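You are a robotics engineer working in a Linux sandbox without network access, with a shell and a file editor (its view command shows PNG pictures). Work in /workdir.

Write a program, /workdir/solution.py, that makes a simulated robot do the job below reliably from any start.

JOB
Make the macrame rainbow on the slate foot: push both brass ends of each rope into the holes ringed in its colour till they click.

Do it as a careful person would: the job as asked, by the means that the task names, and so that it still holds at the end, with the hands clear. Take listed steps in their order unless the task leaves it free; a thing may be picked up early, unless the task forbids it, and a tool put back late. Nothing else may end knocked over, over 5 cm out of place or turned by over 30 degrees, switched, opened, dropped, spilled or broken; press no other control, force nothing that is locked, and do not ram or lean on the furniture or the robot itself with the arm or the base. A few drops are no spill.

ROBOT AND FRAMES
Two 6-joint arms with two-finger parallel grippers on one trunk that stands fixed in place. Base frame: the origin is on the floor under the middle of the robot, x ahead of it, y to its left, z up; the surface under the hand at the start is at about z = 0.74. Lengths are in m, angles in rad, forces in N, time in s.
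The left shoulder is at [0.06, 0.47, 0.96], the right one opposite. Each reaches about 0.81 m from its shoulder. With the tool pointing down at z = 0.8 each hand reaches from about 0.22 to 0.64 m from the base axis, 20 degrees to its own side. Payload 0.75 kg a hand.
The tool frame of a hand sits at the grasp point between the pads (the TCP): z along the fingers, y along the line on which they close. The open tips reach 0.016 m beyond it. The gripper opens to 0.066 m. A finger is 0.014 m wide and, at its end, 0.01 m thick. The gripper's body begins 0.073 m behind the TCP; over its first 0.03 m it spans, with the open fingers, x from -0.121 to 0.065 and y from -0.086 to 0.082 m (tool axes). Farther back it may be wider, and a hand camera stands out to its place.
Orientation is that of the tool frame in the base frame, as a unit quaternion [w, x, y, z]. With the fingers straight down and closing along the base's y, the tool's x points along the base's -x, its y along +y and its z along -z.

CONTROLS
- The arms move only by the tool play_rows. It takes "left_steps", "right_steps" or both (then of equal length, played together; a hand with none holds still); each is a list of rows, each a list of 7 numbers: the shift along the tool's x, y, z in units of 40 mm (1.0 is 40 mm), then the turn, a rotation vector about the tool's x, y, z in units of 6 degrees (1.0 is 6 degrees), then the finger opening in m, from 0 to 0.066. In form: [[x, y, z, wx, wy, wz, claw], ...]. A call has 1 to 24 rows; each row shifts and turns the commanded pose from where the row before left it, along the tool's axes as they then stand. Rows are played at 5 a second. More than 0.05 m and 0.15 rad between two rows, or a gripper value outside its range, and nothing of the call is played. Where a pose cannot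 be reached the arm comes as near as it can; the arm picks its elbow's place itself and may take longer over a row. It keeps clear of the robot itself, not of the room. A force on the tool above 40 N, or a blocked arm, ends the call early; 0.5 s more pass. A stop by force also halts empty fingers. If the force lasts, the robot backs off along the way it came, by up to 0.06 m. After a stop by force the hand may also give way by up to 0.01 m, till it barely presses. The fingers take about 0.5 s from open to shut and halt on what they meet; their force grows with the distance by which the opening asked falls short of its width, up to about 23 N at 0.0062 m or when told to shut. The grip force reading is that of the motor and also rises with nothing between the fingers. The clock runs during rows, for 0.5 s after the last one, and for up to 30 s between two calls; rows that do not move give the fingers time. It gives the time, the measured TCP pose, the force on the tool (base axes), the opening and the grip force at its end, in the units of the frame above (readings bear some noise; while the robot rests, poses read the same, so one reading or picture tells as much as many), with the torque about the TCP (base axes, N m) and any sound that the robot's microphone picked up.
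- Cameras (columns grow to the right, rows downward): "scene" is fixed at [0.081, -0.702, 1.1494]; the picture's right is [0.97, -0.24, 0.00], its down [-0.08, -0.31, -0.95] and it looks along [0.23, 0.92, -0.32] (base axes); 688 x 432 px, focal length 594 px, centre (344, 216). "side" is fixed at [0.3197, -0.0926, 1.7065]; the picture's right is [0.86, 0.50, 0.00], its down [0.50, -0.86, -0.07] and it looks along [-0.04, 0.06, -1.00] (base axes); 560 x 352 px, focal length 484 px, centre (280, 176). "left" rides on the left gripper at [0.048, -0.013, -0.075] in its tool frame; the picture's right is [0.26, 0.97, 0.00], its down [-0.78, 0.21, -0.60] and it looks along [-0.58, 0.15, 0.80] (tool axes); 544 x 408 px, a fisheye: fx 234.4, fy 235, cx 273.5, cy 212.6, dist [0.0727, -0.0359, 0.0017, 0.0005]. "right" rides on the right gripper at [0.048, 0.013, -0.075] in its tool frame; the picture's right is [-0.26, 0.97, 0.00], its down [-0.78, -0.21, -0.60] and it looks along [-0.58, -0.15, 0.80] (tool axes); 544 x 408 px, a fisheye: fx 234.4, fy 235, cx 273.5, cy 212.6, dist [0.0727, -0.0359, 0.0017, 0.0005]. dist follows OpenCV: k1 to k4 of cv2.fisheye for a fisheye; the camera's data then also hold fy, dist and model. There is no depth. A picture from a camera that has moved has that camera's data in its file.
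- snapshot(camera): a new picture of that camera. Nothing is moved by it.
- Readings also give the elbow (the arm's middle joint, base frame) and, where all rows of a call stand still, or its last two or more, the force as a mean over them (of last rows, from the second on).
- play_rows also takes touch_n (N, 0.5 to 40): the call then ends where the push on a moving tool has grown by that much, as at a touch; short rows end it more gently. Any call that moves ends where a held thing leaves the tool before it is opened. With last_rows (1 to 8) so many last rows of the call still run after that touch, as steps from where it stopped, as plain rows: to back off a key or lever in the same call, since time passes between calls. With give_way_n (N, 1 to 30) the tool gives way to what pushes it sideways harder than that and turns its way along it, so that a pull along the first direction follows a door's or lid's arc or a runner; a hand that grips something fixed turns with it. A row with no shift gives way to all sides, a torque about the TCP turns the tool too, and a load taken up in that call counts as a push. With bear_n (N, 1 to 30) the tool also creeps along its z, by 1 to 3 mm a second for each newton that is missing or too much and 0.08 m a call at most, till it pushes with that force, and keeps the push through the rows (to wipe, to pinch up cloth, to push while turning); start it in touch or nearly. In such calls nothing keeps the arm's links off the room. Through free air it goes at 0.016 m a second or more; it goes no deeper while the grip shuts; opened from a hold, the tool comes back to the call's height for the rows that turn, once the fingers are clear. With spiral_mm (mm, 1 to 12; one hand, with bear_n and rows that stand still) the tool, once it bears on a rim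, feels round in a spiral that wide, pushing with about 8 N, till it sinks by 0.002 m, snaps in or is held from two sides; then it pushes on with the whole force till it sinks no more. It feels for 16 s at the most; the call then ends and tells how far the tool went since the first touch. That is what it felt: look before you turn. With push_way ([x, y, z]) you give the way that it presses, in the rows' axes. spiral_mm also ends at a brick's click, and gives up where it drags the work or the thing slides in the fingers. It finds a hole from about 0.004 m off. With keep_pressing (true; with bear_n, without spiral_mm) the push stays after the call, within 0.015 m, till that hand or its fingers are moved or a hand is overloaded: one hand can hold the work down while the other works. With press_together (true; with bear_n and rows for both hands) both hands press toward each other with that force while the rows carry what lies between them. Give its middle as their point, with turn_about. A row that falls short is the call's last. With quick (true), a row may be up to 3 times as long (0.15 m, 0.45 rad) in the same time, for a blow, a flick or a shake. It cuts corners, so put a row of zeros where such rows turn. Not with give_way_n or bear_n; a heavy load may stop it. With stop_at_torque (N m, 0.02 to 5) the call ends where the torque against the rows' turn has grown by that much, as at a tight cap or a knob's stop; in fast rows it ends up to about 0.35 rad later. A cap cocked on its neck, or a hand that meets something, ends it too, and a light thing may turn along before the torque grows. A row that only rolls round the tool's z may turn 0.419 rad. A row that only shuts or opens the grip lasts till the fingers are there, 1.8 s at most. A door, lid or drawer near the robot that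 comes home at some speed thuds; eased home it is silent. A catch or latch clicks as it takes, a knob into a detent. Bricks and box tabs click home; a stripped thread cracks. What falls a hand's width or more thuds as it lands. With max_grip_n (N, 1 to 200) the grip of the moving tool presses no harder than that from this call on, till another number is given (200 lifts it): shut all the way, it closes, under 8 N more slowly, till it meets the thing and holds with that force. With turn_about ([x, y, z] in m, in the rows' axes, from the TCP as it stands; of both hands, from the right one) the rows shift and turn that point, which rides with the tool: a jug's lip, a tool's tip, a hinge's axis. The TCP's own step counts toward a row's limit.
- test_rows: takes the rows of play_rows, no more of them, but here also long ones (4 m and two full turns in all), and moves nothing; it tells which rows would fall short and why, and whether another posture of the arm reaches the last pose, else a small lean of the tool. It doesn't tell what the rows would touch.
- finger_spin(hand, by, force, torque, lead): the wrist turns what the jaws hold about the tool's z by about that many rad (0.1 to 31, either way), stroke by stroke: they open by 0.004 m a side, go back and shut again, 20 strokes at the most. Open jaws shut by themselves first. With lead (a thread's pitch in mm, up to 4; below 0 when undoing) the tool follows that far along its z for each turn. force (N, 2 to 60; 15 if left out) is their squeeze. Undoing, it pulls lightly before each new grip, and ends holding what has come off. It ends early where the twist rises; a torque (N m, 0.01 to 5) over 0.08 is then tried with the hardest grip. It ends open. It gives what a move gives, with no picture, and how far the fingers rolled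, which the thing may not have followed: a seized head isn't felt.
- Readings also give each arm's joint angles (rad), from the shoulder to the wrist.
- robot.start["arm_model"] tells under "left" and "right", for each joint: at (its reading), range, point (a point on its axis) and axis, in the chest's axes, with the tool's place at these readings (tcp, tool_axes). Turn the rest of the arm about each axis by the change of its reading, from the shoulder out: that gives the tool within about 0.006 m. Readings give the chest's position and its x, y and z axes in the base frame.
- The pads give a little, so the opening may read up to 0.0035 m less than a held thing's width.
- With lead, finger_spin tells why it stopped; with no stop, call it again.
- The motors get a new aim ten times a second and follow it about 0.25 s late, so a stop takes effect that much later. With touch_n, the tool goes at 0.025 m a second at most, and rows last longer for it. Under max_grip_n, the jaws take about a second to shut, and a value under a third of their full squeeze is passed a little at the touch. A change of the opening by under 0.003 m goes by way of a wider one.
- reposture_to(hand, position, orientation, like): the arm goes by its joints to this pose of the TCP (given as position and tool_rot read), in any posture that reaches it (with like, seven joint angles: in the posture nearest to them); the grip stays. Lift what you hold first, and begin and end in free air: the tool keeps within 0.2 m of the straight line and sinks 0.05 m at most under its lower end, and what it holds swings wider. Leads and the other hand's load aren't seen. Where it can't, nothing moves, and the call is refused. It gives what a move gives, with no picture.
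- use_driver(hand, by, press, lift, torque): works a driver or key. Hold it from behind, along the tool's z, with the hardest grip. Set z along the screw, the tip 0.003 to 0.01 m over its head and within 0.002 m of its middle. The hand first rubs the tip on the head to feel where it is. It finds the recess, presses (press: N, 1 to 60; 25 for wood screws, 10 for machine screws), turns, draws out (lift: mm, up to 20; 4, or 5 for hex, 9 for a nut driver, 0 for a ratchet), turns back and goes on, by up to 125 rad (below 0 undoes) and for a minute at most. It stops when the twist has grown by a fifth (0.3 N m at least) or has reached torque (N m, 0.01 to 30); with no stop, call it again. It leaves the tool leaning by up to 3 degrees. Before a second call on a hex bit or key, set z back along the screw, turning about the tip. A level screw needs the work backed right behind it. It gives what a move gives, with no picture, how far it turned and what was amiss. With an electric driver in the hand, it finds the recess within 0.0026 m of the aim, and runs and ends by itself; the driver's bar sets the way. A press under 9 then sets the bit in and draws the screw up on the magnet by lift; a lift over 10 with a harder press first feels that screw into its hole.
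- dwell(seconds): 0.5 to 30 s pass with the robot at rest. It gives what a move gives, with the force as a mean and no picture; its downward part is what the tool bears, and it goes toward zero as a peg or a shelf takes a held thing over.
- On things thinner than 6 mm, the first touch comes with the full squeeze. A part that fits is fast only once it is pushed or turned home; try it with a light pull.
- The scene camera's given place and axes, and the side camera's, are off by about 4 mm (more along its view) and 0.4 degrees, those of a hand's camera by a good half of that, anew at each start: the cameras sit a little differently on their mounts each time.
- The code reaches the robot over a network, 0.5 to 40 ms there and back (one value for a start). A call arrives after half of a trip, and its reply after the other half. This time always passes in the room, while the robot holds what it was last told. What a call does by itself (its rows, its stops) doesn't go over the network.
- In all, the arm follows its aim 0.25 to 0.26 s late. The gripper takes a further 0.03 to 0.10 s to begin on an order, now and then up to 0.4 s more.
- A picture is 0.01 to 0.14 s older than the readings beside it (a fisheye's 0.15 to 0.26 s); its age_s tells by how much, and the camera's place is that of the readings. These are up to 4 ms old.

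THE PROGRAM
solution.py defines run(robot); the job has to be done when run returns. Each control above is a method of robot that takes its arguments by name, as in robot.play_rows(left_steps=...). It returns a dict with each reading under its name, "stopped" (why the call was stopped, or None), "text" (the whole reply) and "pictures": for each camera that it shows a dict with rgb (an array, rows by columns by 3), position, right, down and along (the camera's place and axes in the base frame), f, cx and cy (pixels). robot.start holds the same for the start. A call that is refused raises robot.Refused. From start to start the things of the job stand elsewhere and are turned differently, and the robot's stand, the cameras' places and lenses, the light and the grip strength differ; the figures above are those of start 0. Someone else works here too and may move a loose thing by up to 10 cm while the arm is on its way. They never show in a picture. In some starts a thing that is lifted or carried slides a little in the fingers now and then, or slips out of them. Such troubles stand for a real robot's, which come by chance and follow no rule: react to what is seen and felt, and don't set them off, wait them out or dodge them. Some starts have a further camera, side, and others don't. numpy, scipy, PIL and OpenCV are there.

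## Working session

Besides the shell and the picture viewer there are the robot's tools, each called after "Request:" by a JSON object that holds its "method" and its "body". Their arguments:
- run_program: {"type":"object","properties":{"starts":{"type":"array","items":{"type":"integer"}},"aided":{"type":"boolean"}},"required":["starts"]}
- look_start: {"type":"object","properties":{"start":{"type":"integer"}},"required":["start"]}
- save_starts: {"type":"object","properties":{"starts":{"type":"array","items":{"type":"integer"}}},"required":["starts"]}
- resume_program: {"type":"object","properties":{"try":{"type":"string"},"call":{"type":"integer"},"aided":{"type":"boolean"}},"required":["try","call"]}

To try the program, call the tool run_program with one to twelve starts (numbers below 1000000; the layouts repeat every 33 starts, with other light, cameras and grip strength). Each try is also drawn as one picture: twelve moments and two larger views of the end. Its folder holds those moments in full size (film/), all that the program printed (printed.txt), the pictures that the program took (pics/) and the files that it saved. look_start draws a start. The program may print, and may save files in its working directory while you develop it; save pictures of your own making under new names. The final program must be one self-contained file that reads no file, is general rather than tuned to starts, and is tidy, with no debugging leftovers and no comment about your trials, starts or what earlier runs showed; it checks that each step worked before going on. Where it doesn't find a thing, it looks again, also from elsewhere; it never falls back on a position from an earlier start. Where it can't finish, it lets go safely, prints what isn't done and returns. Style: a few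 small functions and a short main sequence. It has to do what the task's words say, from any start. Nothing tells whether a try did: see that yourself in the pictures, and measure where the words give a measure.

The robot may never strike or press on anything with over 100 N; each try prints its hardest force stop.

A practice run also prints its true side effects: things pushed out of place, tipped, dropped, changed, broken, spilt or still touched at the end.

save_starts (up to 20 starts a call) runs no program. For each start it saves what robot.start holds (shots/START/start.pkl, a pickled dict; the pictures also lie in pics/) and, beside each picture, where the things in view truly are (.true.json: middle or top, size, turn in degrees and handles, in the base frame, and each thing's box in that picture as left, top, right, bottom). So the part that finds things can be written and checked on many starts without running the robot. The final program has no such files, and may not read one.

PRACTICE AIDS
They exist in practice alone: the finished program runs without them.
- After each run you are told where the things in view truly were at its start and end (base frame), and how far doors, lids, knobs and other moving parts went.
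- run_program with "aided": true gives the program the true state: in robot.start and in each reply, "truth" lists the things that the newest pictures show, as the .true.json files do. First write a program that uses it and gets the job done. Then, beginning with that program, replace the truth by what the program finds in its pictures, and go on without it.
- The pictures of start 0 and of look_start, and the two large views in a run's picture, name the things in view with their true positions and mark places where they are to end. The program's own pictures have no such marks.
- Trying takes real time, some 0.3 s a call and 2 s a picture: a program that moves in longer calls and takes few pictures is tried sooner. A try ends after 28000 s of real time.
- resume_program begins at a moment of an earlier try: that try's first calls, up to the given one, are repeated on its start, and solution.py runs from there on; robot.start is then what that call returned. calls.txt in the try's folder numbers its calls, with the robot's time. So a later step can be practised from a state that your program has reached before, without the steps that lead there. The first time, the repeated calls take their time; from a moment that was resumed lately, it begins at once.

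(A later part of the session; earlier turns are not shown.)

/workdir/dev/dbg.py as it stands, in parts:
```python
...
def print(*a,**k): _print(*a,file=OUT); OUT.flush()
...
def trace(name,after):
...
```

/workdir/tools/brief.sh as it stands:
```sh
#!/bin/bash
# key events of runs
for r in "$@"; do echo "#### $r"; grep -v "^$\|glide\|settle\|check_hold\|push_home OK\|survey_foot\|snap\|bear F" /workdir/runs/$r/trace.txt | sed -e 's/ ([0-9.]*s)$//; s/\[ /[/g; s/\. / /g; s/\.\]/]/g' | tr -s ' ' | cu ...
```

Request:
{"method": "run_program", "body": {"starts": [619,601,604,596,670,637], "aided": true}}

```text
start 619: the program ran to its end; ended at 1164 s after 939 calls; force stops 0; side effects: none; picture: runs/062_start619/film.png
truly, at the start (base frame, m): blue rope middle [0.341, -0.115, 0.756]; blue rope brass end middle [0.355, -0.051, 0.756], turned -178.0 degrees; blue rope brass end middle [0.4, -0.084, 0.748], turned -168.0 degrees; yellow rope middle [0.339, -0.045, 0.747]; yellow rope brass end middle [0.296, 0.03, 0.748], turned 75.0 degrees; yellow rope brass end middle [0.335, 0.04, 0.748], turned -163.0 degrees; red rope middle [0.265, -0.102, 0.747]; red rope brass end middle [0.201, -0.02, 0.748], turned 32.0 degrees; red rope brass end middle [0.236, 0.0, 0.748], turned -151.0 degrees; slate rainbow foot middle [0.504, -0.158, 0.756], turned -68.0 degrees; rainbow picture card middle [0.478, 0.145, 0.803], turned -103.0 degrees; white cord middle [0.616, -0.288, 0.741]; maroon cord middle [0.616, -0.002, 0.741]
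truly, at the end (base frame, m): blue rope middle [0.502, -0.162, 0.838]; blue rope brass end middle [0.513, -0.194, 0.778], turned 24.0 degrees; blue rope brass end middle [0.486, -0.128, 0.778], turned 24.0 degrees; yellow rope middle [0.501, -0.159, 0.858]; yellow rope brass end middle [0.524, -0.22, 0.778], turned 28.0 degrees; yellow rope brass end middle [0.475, -0.102, 0.778], turned 21.0 degrees; red rope middle [0.511, -0.158, 0.876]; red rope brass end middle [0.534, -0.245, 0.779], turned 55.0 degrees; red rope brass end middle [0.464, -0.076, 0.778], turned 22.0 degrees; slate rainbow foot middle [0.499, -0.161, 0.756], turned -67.0 degrees; white cord middle [0.616, -0.288, 0.741]; maroon cord middle [0.616, -0.002, 0.741]; rainbow picture card middle [0.478, 0.145, 0.803], turned -103.0 degrees
SEATED {'red': {1, -1}, 'yellow': {1, -1}, 'blue': {1, -1}}

start 601: the program ran to its end; ended at 1567 s after 1232 calls; force stops 0; side effects: rb foot was pushed out of place; picture: runs/062_start601/film.png
truly, at the start (base frame, m): blue rope middle [0.413, -0.144, 0.747]; blue rope brass end middle [0.391, -0.085, 0.748], turned 179.0 degrees; blue rope brass end middle [0.431, -0.083, 0.748], turned -178.0 degrees; yellow rope middle [0.354, -0.096, 0.748]; yellow rope brass end middle [0.337, -0.013, 0.748], turned 180.0 degrees; yellow rope brass end middle [0.377, -0.012, 0.748], turned -179.0 degrees; red rope middle [0.293, -0.159, 0.747]; red rope brass end middle [0.256, -0.063, 0.748], turned 20.0 degrees; red rope brass end middle [0.294, -0.05, 0.748], turned -159.0 degrees; rainbow picture card middle [0.456, 0.158, 0.803], turned -92.0 degrees; slate rainbow foot middle [0.515, -0.139, 0.756], turned -100.0 degrees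; white cord middle [0.666, -0.288, 0.741]; maroon cord middle [0.666, -0.002, 0.741]
truly, at the end (base frame, m): blue rope middle [0.227, 0.022, 0.747]; blue rope brass end middle [0.285, 0.05, 0.748], turned -85.0 degrees; blue rope brass end middle [0.29, -0.004, 0.748], turned 87.0 degrees; yellow rope middle [0.37, -0.039, 0.842]; yellow rope brass end middle [0.326, -0.046, 0.778], turned -42.0 degrees; yellow rope brass end middle [0.329, 0.007, 0.782], turned -53.0 degrees; red rope middle [0.389, -0.027, 0.841]; red rope brass end middle [0.307, -0.065, 0.779], turned 25.0 degrees; red rope brass end middle [0.429, 0.071, 0.779], turned -41.0 degrees; white cord middle [0.666, -0.288, 0.741]; rainbow picture card middle [0.457, 0.231, 0.803], turned -93.0 degrees; slate rainbow foot middle [0.368, 0.003, 0.756], turned -132.0 degrees
SEATED {'red': {1, -1}, 'yellow': {-1}, 'blue': set()}

start 604: the program ran to its end; ended at 804 s after 642 calls; force stops 0; side effects: none; picture: runs/062_start604/film.png
truly, at the start (base frame, m): blue rope middle [0.343, 0.016, 0.747]; blue rope brass end middle [0.346, 0.081, 0.748], turned -31.0 degrees; blue rope brass end middle [0.382, 0.063, 0.748], turned 155.0 degrees; yellow rope middle [0.289, -0.056, 0.753]; yellow rope brass end middle [0.265, 0.021, 0.748], turned -3.0 degrees; yellow rope brass end middle [0.305, 0.021, 0.748], turned -175.0 degrees; red rope middle [0.221, -0.101, 0.747]; red rope brass end middle [0.19, 0.0, 0.748], turned 9.0 degrees; red rope brass end middle [0.229, 0.004, 0.748], turned -174.0 degrees; slate rainbow foot middle [0.461, -0.052, 0.756], turned -90.0 degrees; rainbow picture card middle [0.518, 0.2, 0.803], turned -87.0 degrees; white cord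 middle [0.616, -0.188, 0.741]; maroon cord middle [0.616, 0.098, 0.741]
truly, at the end (base frame, m): blue rope middle [0.427, -0.068, 0.838]; blue rope brass end middle [0.427, -0.108, 0.779], turned -2.0 degrees; blue rope brass end middle [0.433, -0.037, 0.778], turned 24.0 degrees; yellow rope middle [0.412, -0.074, 0.854]; yellow rope brass end middle [0.435, -0.01, 0.778], turned 39.0 degrees; yellow rope brass end middle [0.425, -0.136, 0.779], turned -11.0 degrees; red rope middle [0.438, -0.073, 0.877]; red rope brass end middle [0.422, -0.164, 0.778], turned 26.0 degrees; red rope brass end middle [0.438, 0.018, 0.778], turned -2.0 degrees; slate rainbow foot middle [0.43, -0.073, 0.756], turned -95.0 degrees; white cord middle [0.616, -0.188, 0.741]; rainbow picture card middle [0.518, 0.2, 0.803], turned -87.0 degrees
SEATED {'red': {1, -1}, 'yellow': {1, -1}, 'blue': {1, -1}}

start 596: the program ran to its end; ended at 736 s after 630 calls; force stops 0; side effects: none; picture: runs/062_start596/film.png
truly, at the start (base frame, m): blue rope middle [0.397, -0.155, 0.747]; blue rope brass end middle [0.382, -0.094, 0.748], turned -115.0 degrees; blue rope brass end middle [0.421, -0.096, 0.748], turned 177.0 degrees; yellow rope middle [0.346, -0.049, 0.747]; yellow rope brass end middle [0.338, 0.036, 0.748], turned -24.0 degrees; yellow rope brass end middle [0.377, 0.03, 0.748], turned 175.0 degrees; red rope middle [0.267, -0.077, 0.747]; red rope brass end middle [0.262, 0.028, 0.748], turned -3.0 degrees; red rope brass end middle [0.301, 0.025, 0.748], turned 174.0 degrees; rainbow picture card middle [0.425, 0.189, 0.803], turned -95.0 degrees; slate rainbow foot middle [0.512, -0.08, 0.756], turned -96.0 degrees; maroon cord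 middle [0.616, 0.048, 0.741]; white cord middle [0.616, -0.238, 0.741]
truly, at the end (base frame, m): blue rope middle [0.509, -0.08, 0.838]; blue rope brass end middle [0.504, -0.116, 0.779], turned -6.0 degrees; blue rope brass end middle [0.513, -0.045, 0.778], turned 0.0 degrees; yellow rope middle [0.508, -0.08, 0.858]; yellow rope brass end middle [0.501, -0.144, 0.778], turned -50.0 degrees; yellow rope brass end middle [0.516, -0.018, 0.778], turned -8.0 degrees; red rope middle [0.517, -0.084, 0.877]; red rope brass end middle [0.498, -0.172, 0.778], turned 25.0 degrees; red rope brass end middle [0.52, 0.01, 0.778], turned 9.0 degrees; slate rainbow foot middle [0.509, -0.081, 0.756], turned -97.0 degrees; white cord middle [0.616, -0.238, 0.741]; rainbow picture card middle [0.425, 0.189, 0.803], turned -95.0 degrees
SEATED {'red': {1, -1}, 'yellow': {1, -1}, 'blue': {1, -1}}

start 670: the program ran to its end; ended at 781 s after 636 calls; force stops 0; side effects: none; picture: runs/062_start670/film.png
truly, at the start (base frame, m): blue rope middle [0.343, 0.016, 0.747]; blue rope brass end middle [0.346, 0.081, 0.748], turned -31.0 degrees; blue rope brass end middle [0.382, 0.063, 0.748], turned 155.0 degrees; yellow rope middle [0.289, -0.056, 0.753]; yellow rope brass end middle [0.265, 0.021, 0.748], turned -3.0 degrees; yellow rope brass end middle [0.305, 0.021, 0.748], turned -175.0 degrees; red rope middle [0.221, -0.101, 0.747]; red rope brass end middle [0.19, 0.0, 0.748], turned 9.0 degrees; red rope brass end middle [0.229, 0.004, 0.748], turned -174.0 degrees; slate rainbow foot middle [0.461, -0.052, 0.756], turned -90.0 degrees; rainbow picture card middle [0.518, 0.2, 0.803], turned -87.0 degrees; white cord middle [0.616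, -0.188, 0.741]
truly, at the end (base frame, m): blue rope middle [0.461, -0.049, 0.838]; blue rope brass end middle [0.458, -0.089, 0.778], turned -30.0 degrees; blue rope brass end middle [0.461, -0.018, 0.778], turned 0.0 degrees; yellow rope middle [0.438, -0.054, 0.853]; yellow rope brass end middle [0.461, 0.01, 0.778], turned 26.0 degrees; yellow rope brass end middle [0.458, -0.116, 0.779], turned -15.0 degrees; red rope middle [0.455, -0.053, 0.877]; red rope brass end middle [0.457, -0.144, 0.779], turned 1.0 degrees; red rope brass end middle [0.462, 0.039, 0.778], turned -3.0 degrees; slate rainbow foot middle [0.46, -0.053, 0.756], turned -91.0 degrees; white cord middle [0.616, -0.188, 0.741]
SEATED {'red': {1, -1}, 'yellow': {1, -1}, 'blue': {1, -1}}

start 637: the program ran to its end; ended at 760 s after 616 calls; force stops 0; side effects: none; picture: runs/062_start637/film.png
truly, at the start (base frame, m): blue rope middle [0.343, 0.016, 0.747]; blue rope brass end middle [0.346, 0.081, 0.748], turned -31.0 degrees; blue rope brass end middle [0.382, 0.063, 0.748], turned 155.0 degrees; yellow rope middle [0.289, -0.056, 0.753]; yellow rope brass end middle [0.265, 0.021, 0.748], turned -3.0 degrees; yellow rope brass end middle [0.305, 0.021, 0.748], turned -175.0 degrees; red rope middle [0.221, -0.101, 0.747]; red rope brass end middle [0.19, 0.0, 0.748], turned 9.0 degrees; red rope brass end middle [0.229, 0.004, 0.748], turned -174.0 degrees; slate rainbow foot middle [0.461, -0.052, 0.756], turned -90.0 degrees; rainbow picture card middle [0.518, 0.2, 0.803], turned -87.0 degrees
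truly, at the end (base frame, m): blue rope middle [0.462, -0.05, 0.838]; blue rope brass end middle [0.46, -0.088, 0.778], turned -27.0 degrees; blue rope brass end middle [0.461, -0.017, 0.778], turned 0.0 degrees; yellow rope middle [0.447, -0.055, 0.855]; yellow rope brass end middle [0.461, 0.011, 0.778], turned 37.0 degrees; yellow rope brass end middle [0.459, -0.116, 0.779], turned 3.0 degrees; red rope middle [0.469, -0.053, 0.877]; red rope brass end middle [0.459, -0.144, 0.778], turned 3.0 degrees; red rope brass end middle [0.462, 0.039, 0.778], turned -16.0 degrees; slate rainbow foot middle [0.46, -0.053, 0.756], turned -91.0 degrees
SEATED {'red': {1, -1}, 'yellow': {1, -1}, 'blue': {1, -1}}
```

```bash
cd /workdir && tools/brief.sh 062_start601 | grep -n "" | sed -n 20,110p
```

```text
20:[171 190s v34] loose_ends yellow 0.85@[332 -19 749][0.1 1 -0 ] 0.82@[372 -18 748][0 1 0]
21:[171 190s v34] plan_grasp cost 0.76 at [332 -19 749] (foot [-197 86 -23]) ax [0.05 1 -0.01] z [0.02 0.46 -0.89] op 0.021 y3.5 wrist 1
22:[171 190s v34] bends_left True
23:[175 198s v35] refine_plug moved [1.1 -0.1 -0.8] score 0.92 close 0.95
24:[178 203s v36] sidestep 0.4 score 0.98
25:[183 208s v37] pick_up held [3.7 0 11.1] ang 60 fit 0.67 w 0.0145
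26:[199 226s v39] carry_first heading -0 side -1
27:[206 234s v41] enter_hole probe -1.5 depth 5.4 tip [-0.2 -64.1 -5.4]
28:[214 244s v41] press True depth 13.8
29:[238 274s v45] loose_ends yellow 0.68@[462 -150 773][-0.3 -0.2 -0.9]
30:[247 284s v47] loose_ends yellow 0.73@[461 -150 773][-0.2 -0.2 -1 ]
31:[247 284s v47] plan_grasp cost 1.11 at [461 -150 773] (foot [-47 -20 1]) ax [-0.24 -0.16 -0.96] z [0.74 -0.16 -0.65] op 0.029 y0.0 wrist 1
32:[253 294s v48] refine_plug moved [0.4 0.2 -0.2] score 0.75 close 0.72
33:[255 296s v49] sidestep 0.7 score 0.72
34:[260 302s v50] pick_up held [7.8 0 16.2] ang 62 fit 0.39 w 0.0144
35:[265 306s v50] carry_second heading 0
36:[269 312s v51] PROVOKED at [53.2 13.7 -4.4]
37:yellow rope: provoked
38:[273 319s v51] recover opening 0.066
39:[292 338s v55] loose_ends yellow 0.49@[548 -150 794][0.2 -0.2 -1 ]
40:[292 338s v55] loose_ends yellow 0.49@[548 -150 794][0.2 -0.2 -1 ]
41:[292 338s v55] plan_grasp cost 0.40 at [548 -150 794] (foot [40 -4 22]) ax [0.19 -0.18 -0.96] z [0.95 -0.18 -0.26] op 0.029 y0.0 wrist 1
42:[297 346s v56] refine_plug moved [-1 0.1 5.3] score 0.46 close 0.43
43:yellow rope: the plug is hidden, or not where it was seen
44:[297 346s v56] recover opening 0.066
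45:[314 361s v60] loose_ends yellow 0.49@[548 -150 796][0.2 -0.2 -1 ]
46:[322 368s v62] loose_ends yellow 0.53@[548 -149 797][0.2 -0.2 -1 ]
47:[322 368s v62] plan_grasp cost 1.52 at [548 -149 797] (foot [39 -4 25]) ax [0.18 -0.18 -0.97] z [0.92 -0.31 -0.26] op 0.029 y-0.0 wrist 1
48:[325 373s v63] refine_plug moved [-0.6 -0 0.9] score 0.50 close 0.44
49:[327 376s v64] sidestep 0.0 score 0.17
50:yellow rope: the fingers closed on nothing, or on the wrong thing
51:[339 395s v64] recover opening 0.066
52:[353 408s v68] loose_ends yellow 0.43@[538 -154 796][0.3 -0.2 -0.9]
53:[356 410s v69] loose_ends yellow 0.52@[537 -154 796][0.3 -0.2 -0.9]
54:[356 410s v69] plan_grasp cost 1.66 at [537 -154 796] (foot [29 -11 24]) ax [0.31 -0.23 -0.92] z [0.95 -0.16 -0.28] op 0.029 y0.0 wrist 1
55:[359 416s v70] refine_plug moved [0.2 0.1 0 ] score 0.39 close 0.26
56:yellow rope: the plug is hidden, or not where it was seen
57:[359 416s v70] recover opening 0.066
58:[379 436s v74] loose_ends yellow 0.60@[538 -155 794][0.4 -0.2 -0.9]
59:[386 445s v75] loose_ends yellow 0.64@[538 -155 794][0.4 -0.2 -0.9]
60:[386 445s v75] plan_grasp cost 2.87 at [538 -155 794] (foot [30 -11 22]) ax [0.41 -0.23 -0.88] z [0.85 -0.46 -0.27] op 0.029 y-0.0 wrist -1
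61:[392 454s v76] refine_plug moved [0.1 0.4 0.8] score 0.48 close 0.28
62:yellow rope: the plug is hidden, or not where it was seen
63:[392 454s v76] recover opening 0.066
64:[410 470s v80] loose_ends yellow 0.54@[538 -155 794][0.4 -0.2 -0.9]
65:[418 478s v82] loose_ends yellow 0.52@[538 -155 794][0.4 -0.2 -0.9]
66:[418 478s v82] plan_grasp cost 2.58 at [538 -155 794] (foot [30 -11 22]) ax [0.41 -0.23 -0.88] z [-0.31 0.5 -0.81] op 0.020 y0.0 wrist 1
67:[426 490s v83] refine_plug moved [3.5 -1 -5.7] score 0.78 close 0.91
68:[431 497s v84] sidestep 0.3 score 0.93
69:[437 504s v85] pick_up held [6.4 0 16.2] ang 55 fit 0.38 w 0.0144
70:[447 514s v85] carry_second heading 0
71:[448 514s v86] FOOT MOVED [0.5105 -0.1383 -0.1807] [0.504 -0.1212 -0.3122]
72:[456 526s v87] FOOT MOVED [0.504 -0.1212 -0.3122] [0.4999 -0.0922 -0.5375]
73:[468 545s v88] enter_hole probe -1.5 depth 0.5 tip [0.1 65.3 -0.5]
74:[472 549s v89] withdraw depth -6.7
75:yellow rope: the plug has slid too far between the fingers
76:[480 565s v89] recover opening 0.066
77:[486 570s v91] inspect {'red': {1, -1}, 'yellow': {-1}, 'blue': set()}
78:[497 581s v94] loose_ends yellow 0.72@[452 37 748][0.9 -0.5 -0 ]
79:[504 587s v96] loose_ends yellow 0.52@[330 -63 853][-0.8 0.5 0.3]
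80:[504 587s v96] plan_grasp cost 1.58 at [330 -63 853] (foot [-161 -62 81]) ax [-0.8 0.5 0.32] z [-0.64 0.34 -0.68] op 0.029 y-0.0 wrist 1
81:[510 597s v97] refine_plug moved [-0.8 -11.3 7.5] score 0.29 close 0.00
82:yellow rope: the plug is hidden, or not where it was seen
83:[510 597s v97] recover opening 0.066
84:[517 604s v99] inspect {'red': {1, -1}, 'yellow': {-1}, 'blue': set()}
85:[531 616s v102] loose_ends yellow 0.80@[452 33 755][0.9 -0.3 -0.4]
86:[531 616s v102] plan_grasp cost 2.08 at [452 33 755] (foot [-105 83 -17]) ax [0.88 -0.27 -0.39] z [0.34 0.51 -0.79] op 0.021 y-3.5 wrist -1
87:[535 621s v103] refine_plug moved [-3.9 1.3 3.6] score 0.27 close 0.03
88:yellow rope: the plug is hidden, or not where it was seen
89:[535 621s v103] recover opening 0.066
90:[544 629s v105] inspect {'red': {1, -1}, 'yellow': {-1}, 'blue': set()}
91:[557 640s v109] loose_ends yellow 0.59@[387 -17 770][0.1 0.8 -0.5]
92:[560 643s v110] loose_ends yellow 0.63@[474 35 747][0.9 -0.5 0 ]
93:[560 643s v110] plan_grasp none
94:[560 643s v110] plan_rehang none
95:yellow rope: no loose end can be gripped
96:[560 643s v110] recover opening 0.066
97:[566 651s v112] inspect {'red': {1, -1}, 'yellow': {-1}, 'blue': set()}
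98:[580 666s v115] loose_ends yellow 0.87@[477 34 747][0.9 -0.5 -0 ]
99:[580 666s v115] plan_grasp none
100:[580 666s v115] plan_rehang none
101:yellow rope: no loose end can be gripped
102:[580 666s v115] recover opening 0.066
103:[586 673s v117] inspect {'red': {1, -1}, 'yellow': {-1}, 'blue': set()}
104:[600 685s v120] loose_ends yellow 0.89@[477 33 747][0.9 -0.5 -0 ]
105:[600 685s v120] plan_grasp none
106:[600 685s v120] plan_rehang none
107:yellow rope: no loose end can be gripped
108:[600 685s v120] recover opening 0.066
109:[608 694s v122] inspect {'red': {1, -1}, 'yellow': {-1}, 'blue': set()}
110:[621 704s v126] loose_ends yellow 0.60@[474 34 748][0.9 -0.5 0 ]
```

```bash
cd /workdir && tools/brief.sh 062_start604 062_start619 | grep -v "enter_hole\|refine\|sidestep\|press \|tight" 
```

```text
#### 062_start604
[34 29s v10] loose_ends red 0.82@[228 -5 749][-0.1 1 -0 ]
[34 29s v10] plan_grasp cost 4.29 at [228 -5 749] (foot [-233 48 -23]) ax [-0.08 1 -0.02] z [-0.43 0.42 -0.8 ] op 0.021 y3.5 wrist 1
[34 29s v10] plan_drag cost 0.67 at [228 -177 748] (foot [-232 -124 -24]) ax [-1 -0.08 0 ] z [-0.26 -0.03 -0.97] op 0.029 y-0.0 wrist 1 shift [160 -240 8] n2
[49 70s v10] drag_clear done
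[69 86s v16] loose_ends red 0.80@[418 -245 749][0.1 1 -0 ]
[69 86s v16] plan_grasp cost 0.15 at [418 -245 749] (foot [-42 -191 -23]) ax [0.12 0.99 -0.01] z [0.06 0.45 -0.89] op 0.029 y-0.0 wrist 1
[69 86s v16] bends_left False
[81 102s v19] pick_up held [3.7 -0 13.2] ang 60 fit 0.50 w 0.0145
[96 120s v21] carry_first heading 0 side 1
[129 162s v26] loose_ends red 0.87@[408 -21 762][-0.6 0.1 -0.8]
[129 162s v26] plan_grasp cost 0.65 at [408 -21 762] (foot [-53 33 -10]) ax [-0.59 0.11 -0.8 ] z [0.43 -0.02 -0.9 ] op 0.029 y-0.0 wrist 1
[143 180s v29] pick_up held [3.3 -0 11.2] ang 56 fit 0.36 w 0.0144
[149 187s v29] carry_second heading 0
[180 227s v33] inspect {'red': {1, -1}, 'yellow': set(), 'blue': set()}
[198 242s v39] loose_ends yellow 0.86@[264 11 747][-0.1 1 -0 ] 0.79@[303 13 748][-0 1 -0]
[198 242s v39] crosses_on_top True
[198 242s v39] plan_grasp cost 1.18 at [303 13 748] (foot [-158 65 -24]) ax [-0 1 -0.01] z [0.07 0.46 -0.89] op 0.021 y3.5 wrist 1
[198 242s v39] rope_in_the_way blue
[216 259s v45] loose_ends blue 0.65@[379 56 750][0.4 0.9 -0.1] 0.64@[342 74 748][0.5 0.9 -0 ]
[219 264s v46] loose_ends blue 0.77@[342 74 748][0.5 0.9 -0 ] 0.76@[379 56 748][0.4 0.9 -0.1]
[219 264s v46] plan_drag cost 0.08 at [349 -21 748] (foot [-111 32 -24]) ax [0.86 0.51 0 ] z [0.02 -0.03 -1 ] op 0.029 y0.0 wrist 1 shift [-0 60 8] n3
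[235 302s v46] drag_clear done
[256 321s v52] loose_ends yellow 0.82@[255 7 748][-0.1 1 -0 ] 0.75@[275 9 748][-0.3 0.9 -0 ]
[256 321s v52] crosses_on_top True
[256 321s v52] plan_grasp cost 0.52 at [275 9 748] (foot [-185 61 -24]) ax [-0.33 0.94 -0.02] z [-0.14 0.43 -0.89] op 0.021 y-3.5 wrist 1
[256 321s v52] bends_left True
[271 343s v55] pick_up held [6.1 -0 13 ] ang 63 fit 0.67 w 0.0144
[287 362s v57] carry_first heading 0 side -1
[318 399s v62] loose_ends yellow 0.82@[435 -162 796][-0.4 -0.2 -0.9]
[318 399s v62] plan_grasp cost 1.04 at [435 -162 796] (foot [-22 -108 24]) ax [-0.4 -0.22 -0.89] z [0.58 0.08 -0.81] op 0.020 y0.0 wrist 1
[329 414s v65] pick_up held [4.2 -0 9.8] ang 66 fit 0.42 w 0.0144
[334 418s v65] carry_second heading 0
[338 425s v66] PROVOKED at [51.3 13.7 -3.1]
yellow rope: provoked
[342 434s v66] recover opening 0.065
[358 449s v70] loose_ends yellow 0.86@[463 -88 795][0.2 0.6 -0.8]
[358 449s v70] plan_grasp cost 1.32 at [463 -88 795] (foot [ 5 -34 23]) ax [0.24 0.6 -0.76] z [0.83 -0.21 -0.52] op 0.020 y0.0 wrist 1
[368 463s v73] pick_up held [6.1 0 14.2] ang 70 fit 0.44 w 0.0145
[373 468s v73] carry_second heading 0
[404 507s v77] inspect {'red': {1, -1}, 'yellow': {1, -1}, 'blue': set()}
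[422 521s v83] loose_ends blue 0.73@[321 132 749][0.2 1 -0.1] 0.66@[385 114 749][0.5 0.9 -0.1]
[425 525s v84] loose_ends blue 0.84@[321 132 748][0.2 1 -0.1] 0.77@[385 114 749][0.5 0.9 -0.1]
[425 525s v84] plan_grasp cost 0.00 at [321 132 748] (foot [-142 184 -24]) ax [0.19 0.98 -0.05] z [0.1 0.41 -0.91] op 0.029 y-0.0 wrist 1
[425 525s v84] bends_left True
[441 548s v87] pick_up held [0.4 0 12.3] ang 64 fit 0.58 w 0.0144
[458 567s v89] carry_first heading 0 side -1
[496 614s v94] loose_ends blue 0.87@[424 -43 788][-0.3 0 -0.9]
[496 614s v94] plan_grasp cost 0.07 at [424 -43 788] (foot [-34 11 16]) ax [-0.34 0.04 -0.94] z [0.66 -0.11 -0.75] op 0.029 y0.0 wrist 1
[513 636s v97] pick_up held [3 0 12] ang 58 fit 0.23 w 0.0142
[518 641s v97] carry_second heading 0
[522 647s v98] PROVOKED at [52.1 9 -3.8]
blue rope: provoked
[526 654s v98] recover opening 0.066
[542 670s v102] loose_ends blue 
[542 670s v102] plan_grasp none
[542 670s v102] hidden_ends [(array([68.7, 9.1, 18.4]), array([0.9, -0 , -0.5]))]
[542 670s v102] plan_rehang cost 3.75 at [487 -48 811] (foot [29 8 39]) ax [0.89 -0.01 -0.45] z [-0.38 0.55 -0.75] op 0.020 y-0.0 wrist -1 shift [-116.9 -6 8 ]
[560 705s v102] drag_clear done
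[564 708s v103] FOOT MOVED [0.458 -0.0552 -0.0266] [0.4268 -0.0738 -0.085 ]
[578 722s v106] loose_ends blue 0.73@[381 -61 771][-0.1 0.1 -1 ]
[585 730s v108] loose_ends blue 0.86@[383 -61 772][-0.2 0.1 -1 ]
[585 730s v108] plan_grasp cost 1.16 at [383 -61 772] (foot [-47 10 -0]) ax [-0.21 0.05 -0.98] z [0.75 -0.13 -0.65] op 0.029 y-0.0 wrist -1
[602 754s v111] pick_up held [2.4 0 12.2] ang 64 fit 0.14 w 0.0145
[607 759s v111] carry_second heading 0
[638 798s v115] inspect {'red': {1, -1}, 'yellow': {1, -1}, 'blue': {1, -1}}
RSS 323
SEATED {'red': {1, -1}, 'yellow': {1, -1}, 'blue': {1, -1}}
#### 062_start619
[34 28s v10] loose_ends red 0.80@[239 -3 748][-0.5 0.9 -0 ] 0.70@[203 -23 749][-0.5 0.9 -0 ]
[34 28s v10] crosses_on_top True
[34 28s v10] plan_grasp cost 3.87 at [203 -23 749] (foot [-230 236 -23]) ax [-0.46 0.89 -0.02] z [-0.54 0.23 -0.81] op 0.021 y3.5 wrist 1
[34 28s v10] plan_drag cost 0.01 at [280 -170 748] (foot [-214 70 -24]) ax [-0.99 0.1 0 ] z [-0 -0.03 -1 ] op 0.029 y-0.0 wrist 1 shift [160 -200 8] n2
[47 63s v10] drag_clear done
[67 80s v16] loose_ends red 0.81@[421 -201 748][-0.4 0.9 -0 ] 0.70@[345 -234 748][-0.7 0.7 -0 ]
[67 80s v16] plan_grasp cost 0.64 at [421 -201 748] (foot [-95 -11 -24]) ax [-0.38 0.93 -0.02] z [-0.16 0.42 -0.89] op 0.021 y-3.5 wrist 1
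[67 80s v16] bends_left False
[78 94s v19] pick_up held [3.6 -0 12.1] ang 63 fit 0.62 w 0.0143
[93 113s v21] carry_first heading -0 side 1
[128 156s v26] loose_ends red 0.79@[442 -148 762][-0.6 -0.2 -0.8]
[128 156s v26] plan_grasp cost 0.63 at [442 -148 762] (foot [-54 30 -10]) ax [-0.6 -0.19 -0.78] z [0.39 0.08 -0.92] op 0.029 y0.0 wrist 1
[138 169s v29] pick_up held [3.3 0 15.2] ang 66 fit 0.30 w 0.0146
[145 176s v29] carry_second heading 0
[174 213s v33] inspect {'red': {1, -1}, 'yellow': set(), 'blue': set()}
[195 232s v39] loose_ends yellow 0.84@[336 36 748][-0.3 1 -0 ]
[195 232s v39] plan_grasp cost 0.36 at [336 36 748] (foot [-81 242 -24]) ax [-0.28 0.96 -0 ] z [-0.11 0.46 -0.88] op 0.029 y0.0 wrist 1
[195 232s v39] rope_in_the_way blue
[214 250s v45] loose_ends blue 0.67@[350 -74 753][0.1 0.9 -0.4] 0.66@[402 -83 749][0.3 1 -0.1]
[222 258s v47] loose_ends blue 0.80@[402 -83 749][0.2 1 -0 ] 0.78@[350 -74 752][0.1 0.9 -0.4]
[222 258s v47] plan_drag cost 0.27 at [392 -132 748] (foot [-93 64 -24]) ax [0.27 0.96 0 ] z [0.04 -0.01 -1 ] op 0.029 y-0.0 wrist 1 shift [ -0 -240 8] n3
[243 304s v47] drag_clear done
[262 319s v53] loose_ends yellow 0.89@[336 37 749][-0.3 1 0 ] 0.89@[296 26 748][-0.2 1 0 ]
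[262 319s v53] plan_grasp cost 0.24 at [336 37 749] (foot [-81 242 -23]) ax [-0.3 0.95 0.02] z [-0.13 0.47 -0.87] op 0.029 y-0.0 wrist 1
[262 319s v53] bends_left False
[282 348s v56] pick_up held [2.5 -0 12.9] ang 63 fit 0.61 w 0.0145
[298 367s v58] carry_first heading -0 side 1
[336 414s v63] loose_ends yellow 0.84@[452 -159 766][-0.3 0.1 -1 ]
[336 414s v63] plan_grasp none
[336 414s v63] plan_rehang cost 0.35 at [466 -163 809] (foot [-36 8 37]) ax [-0.3 0.08 -0.95] z [0.92 -0.23 -0.31] op 0.029 y0.0 wrist 1 shift [-7.7 -21.3 39.4]
[349 440s v63] drag_clear done
[360 451s v66] loose_ends yellow 0.86@[449 -154 765][-0.4 0.1 -0.9]
[360 451s v66] plan_grasp cost 1.73 at [449 -154 765] (foot [-47 22 -7]) ax [-0.36 0.12 -0.93] z [0.59 0.43 -0.68] op 0.020 y-0.0 wrist -1
[375 471s v69] pick_up held [2.2 -0 9.8] ang 57 fit 0.41 w 0.0142
[380 476s v69] carry_second heading -4
[384 482s v70] PROVOKED at [51.8 -12.9 -3.3]
yellow rope: provoked
[388 489s v70] recover opening 0.066
[406 506s v74] loose_ends yellow 0.39@[479 -105 860][-0.9 -0.4 0.3]
[415 516s v76] loose_ends yellow 0.39@[540 -138 786][0.3 0.1 -0.9]
[415 516s v76] plan_grasp cost 0.77 at [540 -138 786] (foot [42 2 14]) ax [0.35 0.06 -0.94] z [0.85 0.35 -0.41] op 0.029 y0.0 wrist -1
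yellow rope: the plug is hidden, or not where it was seen
[420 526s v77] recover opening 0.066
[435 541s v81] loose_ends yellow 0.44@[380 -307 756][-0.5 -0.8 -0.4]
[438 545s v82] loose_ends yellow 0.42@[529 -151 875][0.8 -0.6 -0.2]
[438 545s v82] plan_grasp cost 0.97 at [529 -151 875] (foot [27 -6 103]) ax [0.75 -0.63 -0.17] z [0.42 -0 -0.91] op 0.020 y0.0 wrist 1
yellow rope: the fingers closed on nothing, or on the wrong thing
[461 579s v84] recover opening 0.066
[472 589s v87] loose_ends yellow 0.41@[463 -103 853][-0.8 -0.3 0.6]
[479 596s v89] loose_ends yellow 0.36@[378 -305 761][-0.4 -0.7 -0.6]
[479 596s v89] plan_grasp cost 0.00 at [378 -305 761] (foot [-172 -89 -11]) ax [-0.4 -0.72 -0.56] z [0.13 0.05 -0.99] op 0.029 y0.0 wrist 1
yellow rope: the plug is hidden, or not where it was seen
[484 605s v90] recover opening 0.066
[501 620s v94] loose_ends yellow 0.39@[528 -116 795][0.1 0.3 -0.9]
[510 630s v96] loose_ends yellow 0.45@[525 -116 795][-0.1 0.4 -0.9]
[510 630s v96] plan_grasp cost 1.93 at [525 -116 795] (foot [38 28 23]) ax [-0.09 0.43 -0.9 ] z [0.77 0.53 -0.34] op 0.020 y0.0 wrist -1
yellow rope: the plug is hidden, or not where it was seen
[513 637s v97] recover opening 0.066
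[528 650s v101] loose_ends yellow 0.46@[524 -145 877][0.8 -0.6 -0.1]
[535 657s v103] loose_ends yellow 0.43@[381 -307 755][-0.5 -0.7 -0.4]
[535 657s v103] plan_grasp cost 0.68 at [381 -307 755] (foot [-169 -92 -17]) ax [-0.52 -0.75 -0.41] z [0.28 -0.55 -0.79] op 0.029 y0.0 wrist 1
yellow rope: the fingers closed on nothing, or on the wrong thing
[550 680s v105] recover opening 0.066
[560 689s v108] loose_ends yellow 0.39@[378 -305 764][-0.4 -0.7 -0.6]
[563 692s v109] loose_ends yellow 0.37@[464 -103 854][-0.8 -0.3 0.5]
[563 692s v109] plan_grasp none
[563 692s v109] plan_rehang cost 2.74 at [464 -103 854] (foot [-13 64 82]) ax [-0.84 -0.26 0.47] z [-0.18 0.12 -0.98] op 0.020 y-0.0 wrist 1 shift [-19.8 -78.4 8 ]
yellow rope: the fingers closed on nothing, or on the wrong thing
[577 718s v109] recover opening 0.066
[596 736s v113] loose_ends yellow 0.42@[526 -117 794][-0.1 0.4 -0.9]
[605 746s v115] loose_ends yellow 0.45@[526 -117 794][-0.1 0.4 -0.9]
[605 746s v115] plan_grasp cost 3.28 at [526 -117 794] (foot [38 27 22]) ax [-0.08 0.44 -0.89] z [0.81 0.46 -0.37] op 0.020 y0.0 wrist -1
[605 746s v115] plan_rehang cost 1.92 at [530 -137 834] (foot [34 7 62]) ax [-0.08 0.44 -0.89] z [0.87 0.42 -0.25] op 0.029 y-0.0 wrist -1 shift [-81.9 -64 10 ]
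[617 775s v115] drag_clear done
[635 792s v119] loose_ends yellow 0.68@[471 -126 796][-0.4 0.3 -0.9]
[641 799s v121] loose_ends yellow 0.77@[471 -127 797][-0.4 0.3 -0.9]
[641 799s v121] plan_grasp cost 1.10 at [471 -127 797] (foot [-16 39 25]) ax [-0.38 0.26 -0.88] z [0.57 0.54 -0.62] op 0.020 y0.0 wrist -1
[658 823s v124] pick_up held [2.7 0 13.4] ang 68 fit 0.45 w 0.0143
[663 828s v124] carry_second heading 0
[703 878s v129] inspect {'red': {1, -1}, 'yellow': {1, -1}, 'blue': set()}
[725 898s v135] loose_ends blue 0.61@[409 -326 749][0.4 0.9 -0 ] 0.55@[379 -316 750][0.5 0.8 -0.1]
[733 905s v137] loose_ends blue 0.64@[409 -326 749][0.3 0.9 -0.1] 0.63@[379 -316 750][0.5 0.8 -0.1]
[733 905s v137] plan_grasp cost 0.00 at [379 -316 750] (foot [-173 -101 -22]) ax [0.52 0.85 -0.07] z [0.23 0.34 -0.91] op 0.029 y0.0 wrist 1
[733 905s v137] bends_left True
[750 928s v140] pick_up held [4.1 -0 10.6] ang 63 fit 0.53 w 0.0142
 [755] REFUSED reposture_to it found no way there; nothing moved
 [756] REFUSED reposture_to it found no way there; nothing moved
[767 953s v142] carry_first heading 0 side -1
[798 989s v147] loose_ends blue 0.90@[466 -162 788][-0.3 -0.2 -0.9]
[798 989s v147] plan_grasp cost 0.84 at [466 -162 788] (foot [-34 8 16]) ax [-0.34 -0.25 -0.91] z [0.64 0.04 -0.77] op 0.020 y-0.0 wrist 1
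[813 1009s v150] pick_up held [0.9 0 12.5] ang 59 fit 0.45 w 0.0148
[819 1015s v150] carry_second heading 0
[823 1021s v151] PROVOKED at [52 6.4 -3.7]
blue rope: provoked
[827 1028s v151] recover opening 0.066
[846 1046s v155] loose_ends blue 0.32@[520 -204 838][-0.7 -0.3 0.6]
[854 1055s v157] loose_ends blue 
[854 1055s v157] plan_grasp none
[854 1055s v157] hidden_ends [(array([48.8, 0.5, -3.1]), array([0.3, -0 , -1 ]))]
[854 1055s v157] plan_rehang cost 2.84 at [532 -138 812] (foot [37 6 40]) ax [0.29 -0.01 -0.96] z [0.89 0.21 -0.4 ] op 0.029 y-0.0 wrist -1 shift [-89.6 -36.6 37 ]
[868 1084s v157] drag_clear done
[886 1101s v161] loose_ends blue 0.93@[462 -174 786][-0.3 -0.4 -0.9]
[886 1101s v161] plan_grasp cost 1.10 at [462 -174 786] (foot [-41 -1 14]) ax [-0.31 -0.37 -0.87] z [0.59 0.13 -0.8 ] op 0.020 y0.0 wrist -1
[897 1116s v164] pick_up held [3.6 0 12.9] ang 58 fit 0.50 w 0.0144
[904 1122s v164] carry_second heading 0
[932 1157s v168] inspect {'red': {1, -1}, 'yellow': {1, -1}, 'blue': {1, -1}}
RSS 346
SEATED {'red': {1, -1}, 'yellow': {1, -1}, 'blue': {1, -1}}
```

```bash
cd /workdir && cat > tools/scorestat.py <<'EOF'
import re,glob,sys,collections
import numpy as np
S=collections.defaultdict(collections.Counter); ex=collections.defaultdict(list)
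for f in sorted(glob.glob('/workdir/runs/0*/trace.txt')):
    if int(f.split('/')[3][:3])<int(sys.argv[1]): continue
    last=None; seated=collections.Counter(); colour=None
    for line in open(f):
        m=re.search(r'loose_ends (\w+) ?([\d.]*)',line)
        if m: colour,score=m[1],float(m[2] or 0)
        if 'push_home OK' in line or 'press_again OK' in line: seated[pc]+=1
        m=re.search(r'plan_grasp cost ([\d.]+).*foot \[(.*?)\].* op ([\d.]+)',line)
        if m: pc=colour; last=(min(seated[colour],1),np.floor(score*20)/20); where=m[2]
        elif 'drag_clear done' in line: last=None
        elif last and 'pick_up held' in line:
            S[last]['ok']+=1
            if last[0] and last[1]<0.6: ex[last].append('ok '+f.split('/')[3]+' '+colour+' '+where)
            last=None
        elif last and 'rope: ' in line:
            S[last]['fail']+=1
            if last[0] and last[1]<0.6: ex[last].append('FAIL '+f.split('/')[3]+' '+colour+' '+where)
            last=None
for k in sorted(S): print(k,dict(S[k]))
for k in sorted(ex):
    for e in ex[k]: print(k,e)
EOF
python tools/scorestat.py 40
```

```text
(0, np.float64(0.55)) {'ok': 1}
(0, np.float64(0.6)) {'ok': 2}
(0, np.float64(0.65)) {'ok': 3}
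(0, np.float64(0.7)) {'ok': 4, 'fail': 2}
(0, np.float64(0.75)) {'ok': 50, 'fail': 9}
(0, np.float64(0.8)) {'ok': 58, 'fail': 11}
(0, np.float64(0.85)) {'ok': 55, 'fail': 4}
(0, np.float64(0.9)) {'ok': 30, 'fail': 4}
(0, np.float64(0.95)) {'ok': 8, 'fail': 1}
(1, np.float64(0.3)) {'fail': 2}
(1, np.float64(0.35)) {'fail': 5}
(1, np.float64(0.4)) {'fail': 3}
(1, np.float64(0.45)) {'fail': 2}
(1, np.float64(0.5)) {'ok': 2, 'fail': 4}
(1, np.float64(0.6)) {'ok': 2, 'fail': 1}
(1, np.float64(0.65)) {'fail': 1, 'ok': 4}
(1, np.float64(0.7)) {'ok': 4, 'fail': 1}
(1, np.float64(0.75)) {'ok': 30, 'fail': 2}
(1, np.float64(0.8)) {'ok': 47, 'fail': 1}
(1, np.float64(0.85)) {'ok': 88, 'fail': 7}
(1, np.float64(0.9)) {'ok': 38}
(1, np.float64(0.95)) {'ok': 2}
(1, np.float64(0.3)) FAIL 060_start589 red -14. -81.  23.
(1, np.float64(0.3)) FAIL 061_start619 blue 28. 12. 19.
(1, np.float64(0.35)) FAIL 060_start595 red -54.  22.  -7.
(1, np.float64(0.35)) FAIL 060_start602 red -110.   29.  -11.
(1, np.float64(0.35)) FAIL 062_start596 yellow -17.  72.  24.
(1, np.float64(0.35)) FAIL 062_start619 yellow 42.  2. 14.
(1, np.float64(0.35)) FAIL 062_start619 yellow -172.  -89.  -11.
(1, np.float64(0.4)) FAIL 060_start589 red -134.  189.   96.
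(1, np.float64(0.4)) FAIL 062_start619 yellow  27.  -6. 103.
(1, np.float64(0.4)) FAIL 062_start619 yellow -169.  -92.  -17.
(1, np.float64(0.45)) FAIL 062_start601 yellow 40. -4. 22.
(1, np.float64(0.45)) FAIL 062_start619 yellow 38. 28. 23.
(1, np.float64(0.5)) ok 058_start272 red -57.  33. -14.
(1, np.float64(0.5)) FAIL 062_start596 yellow 38. -4. 24.
(1, np.float64(0.5)) FAIL 062_start601 yellow 39. -4. 25.
(1, np.float64(0.5)) FAIL 062_start601 yellow  29. -11.  24.
(1, np.float64(0.5)) ok 062_start601 yellow  30. -11.  22.
(1, np.float64(0.5)) FAIL 062_start601 yellow -161.  -62.   81.
```

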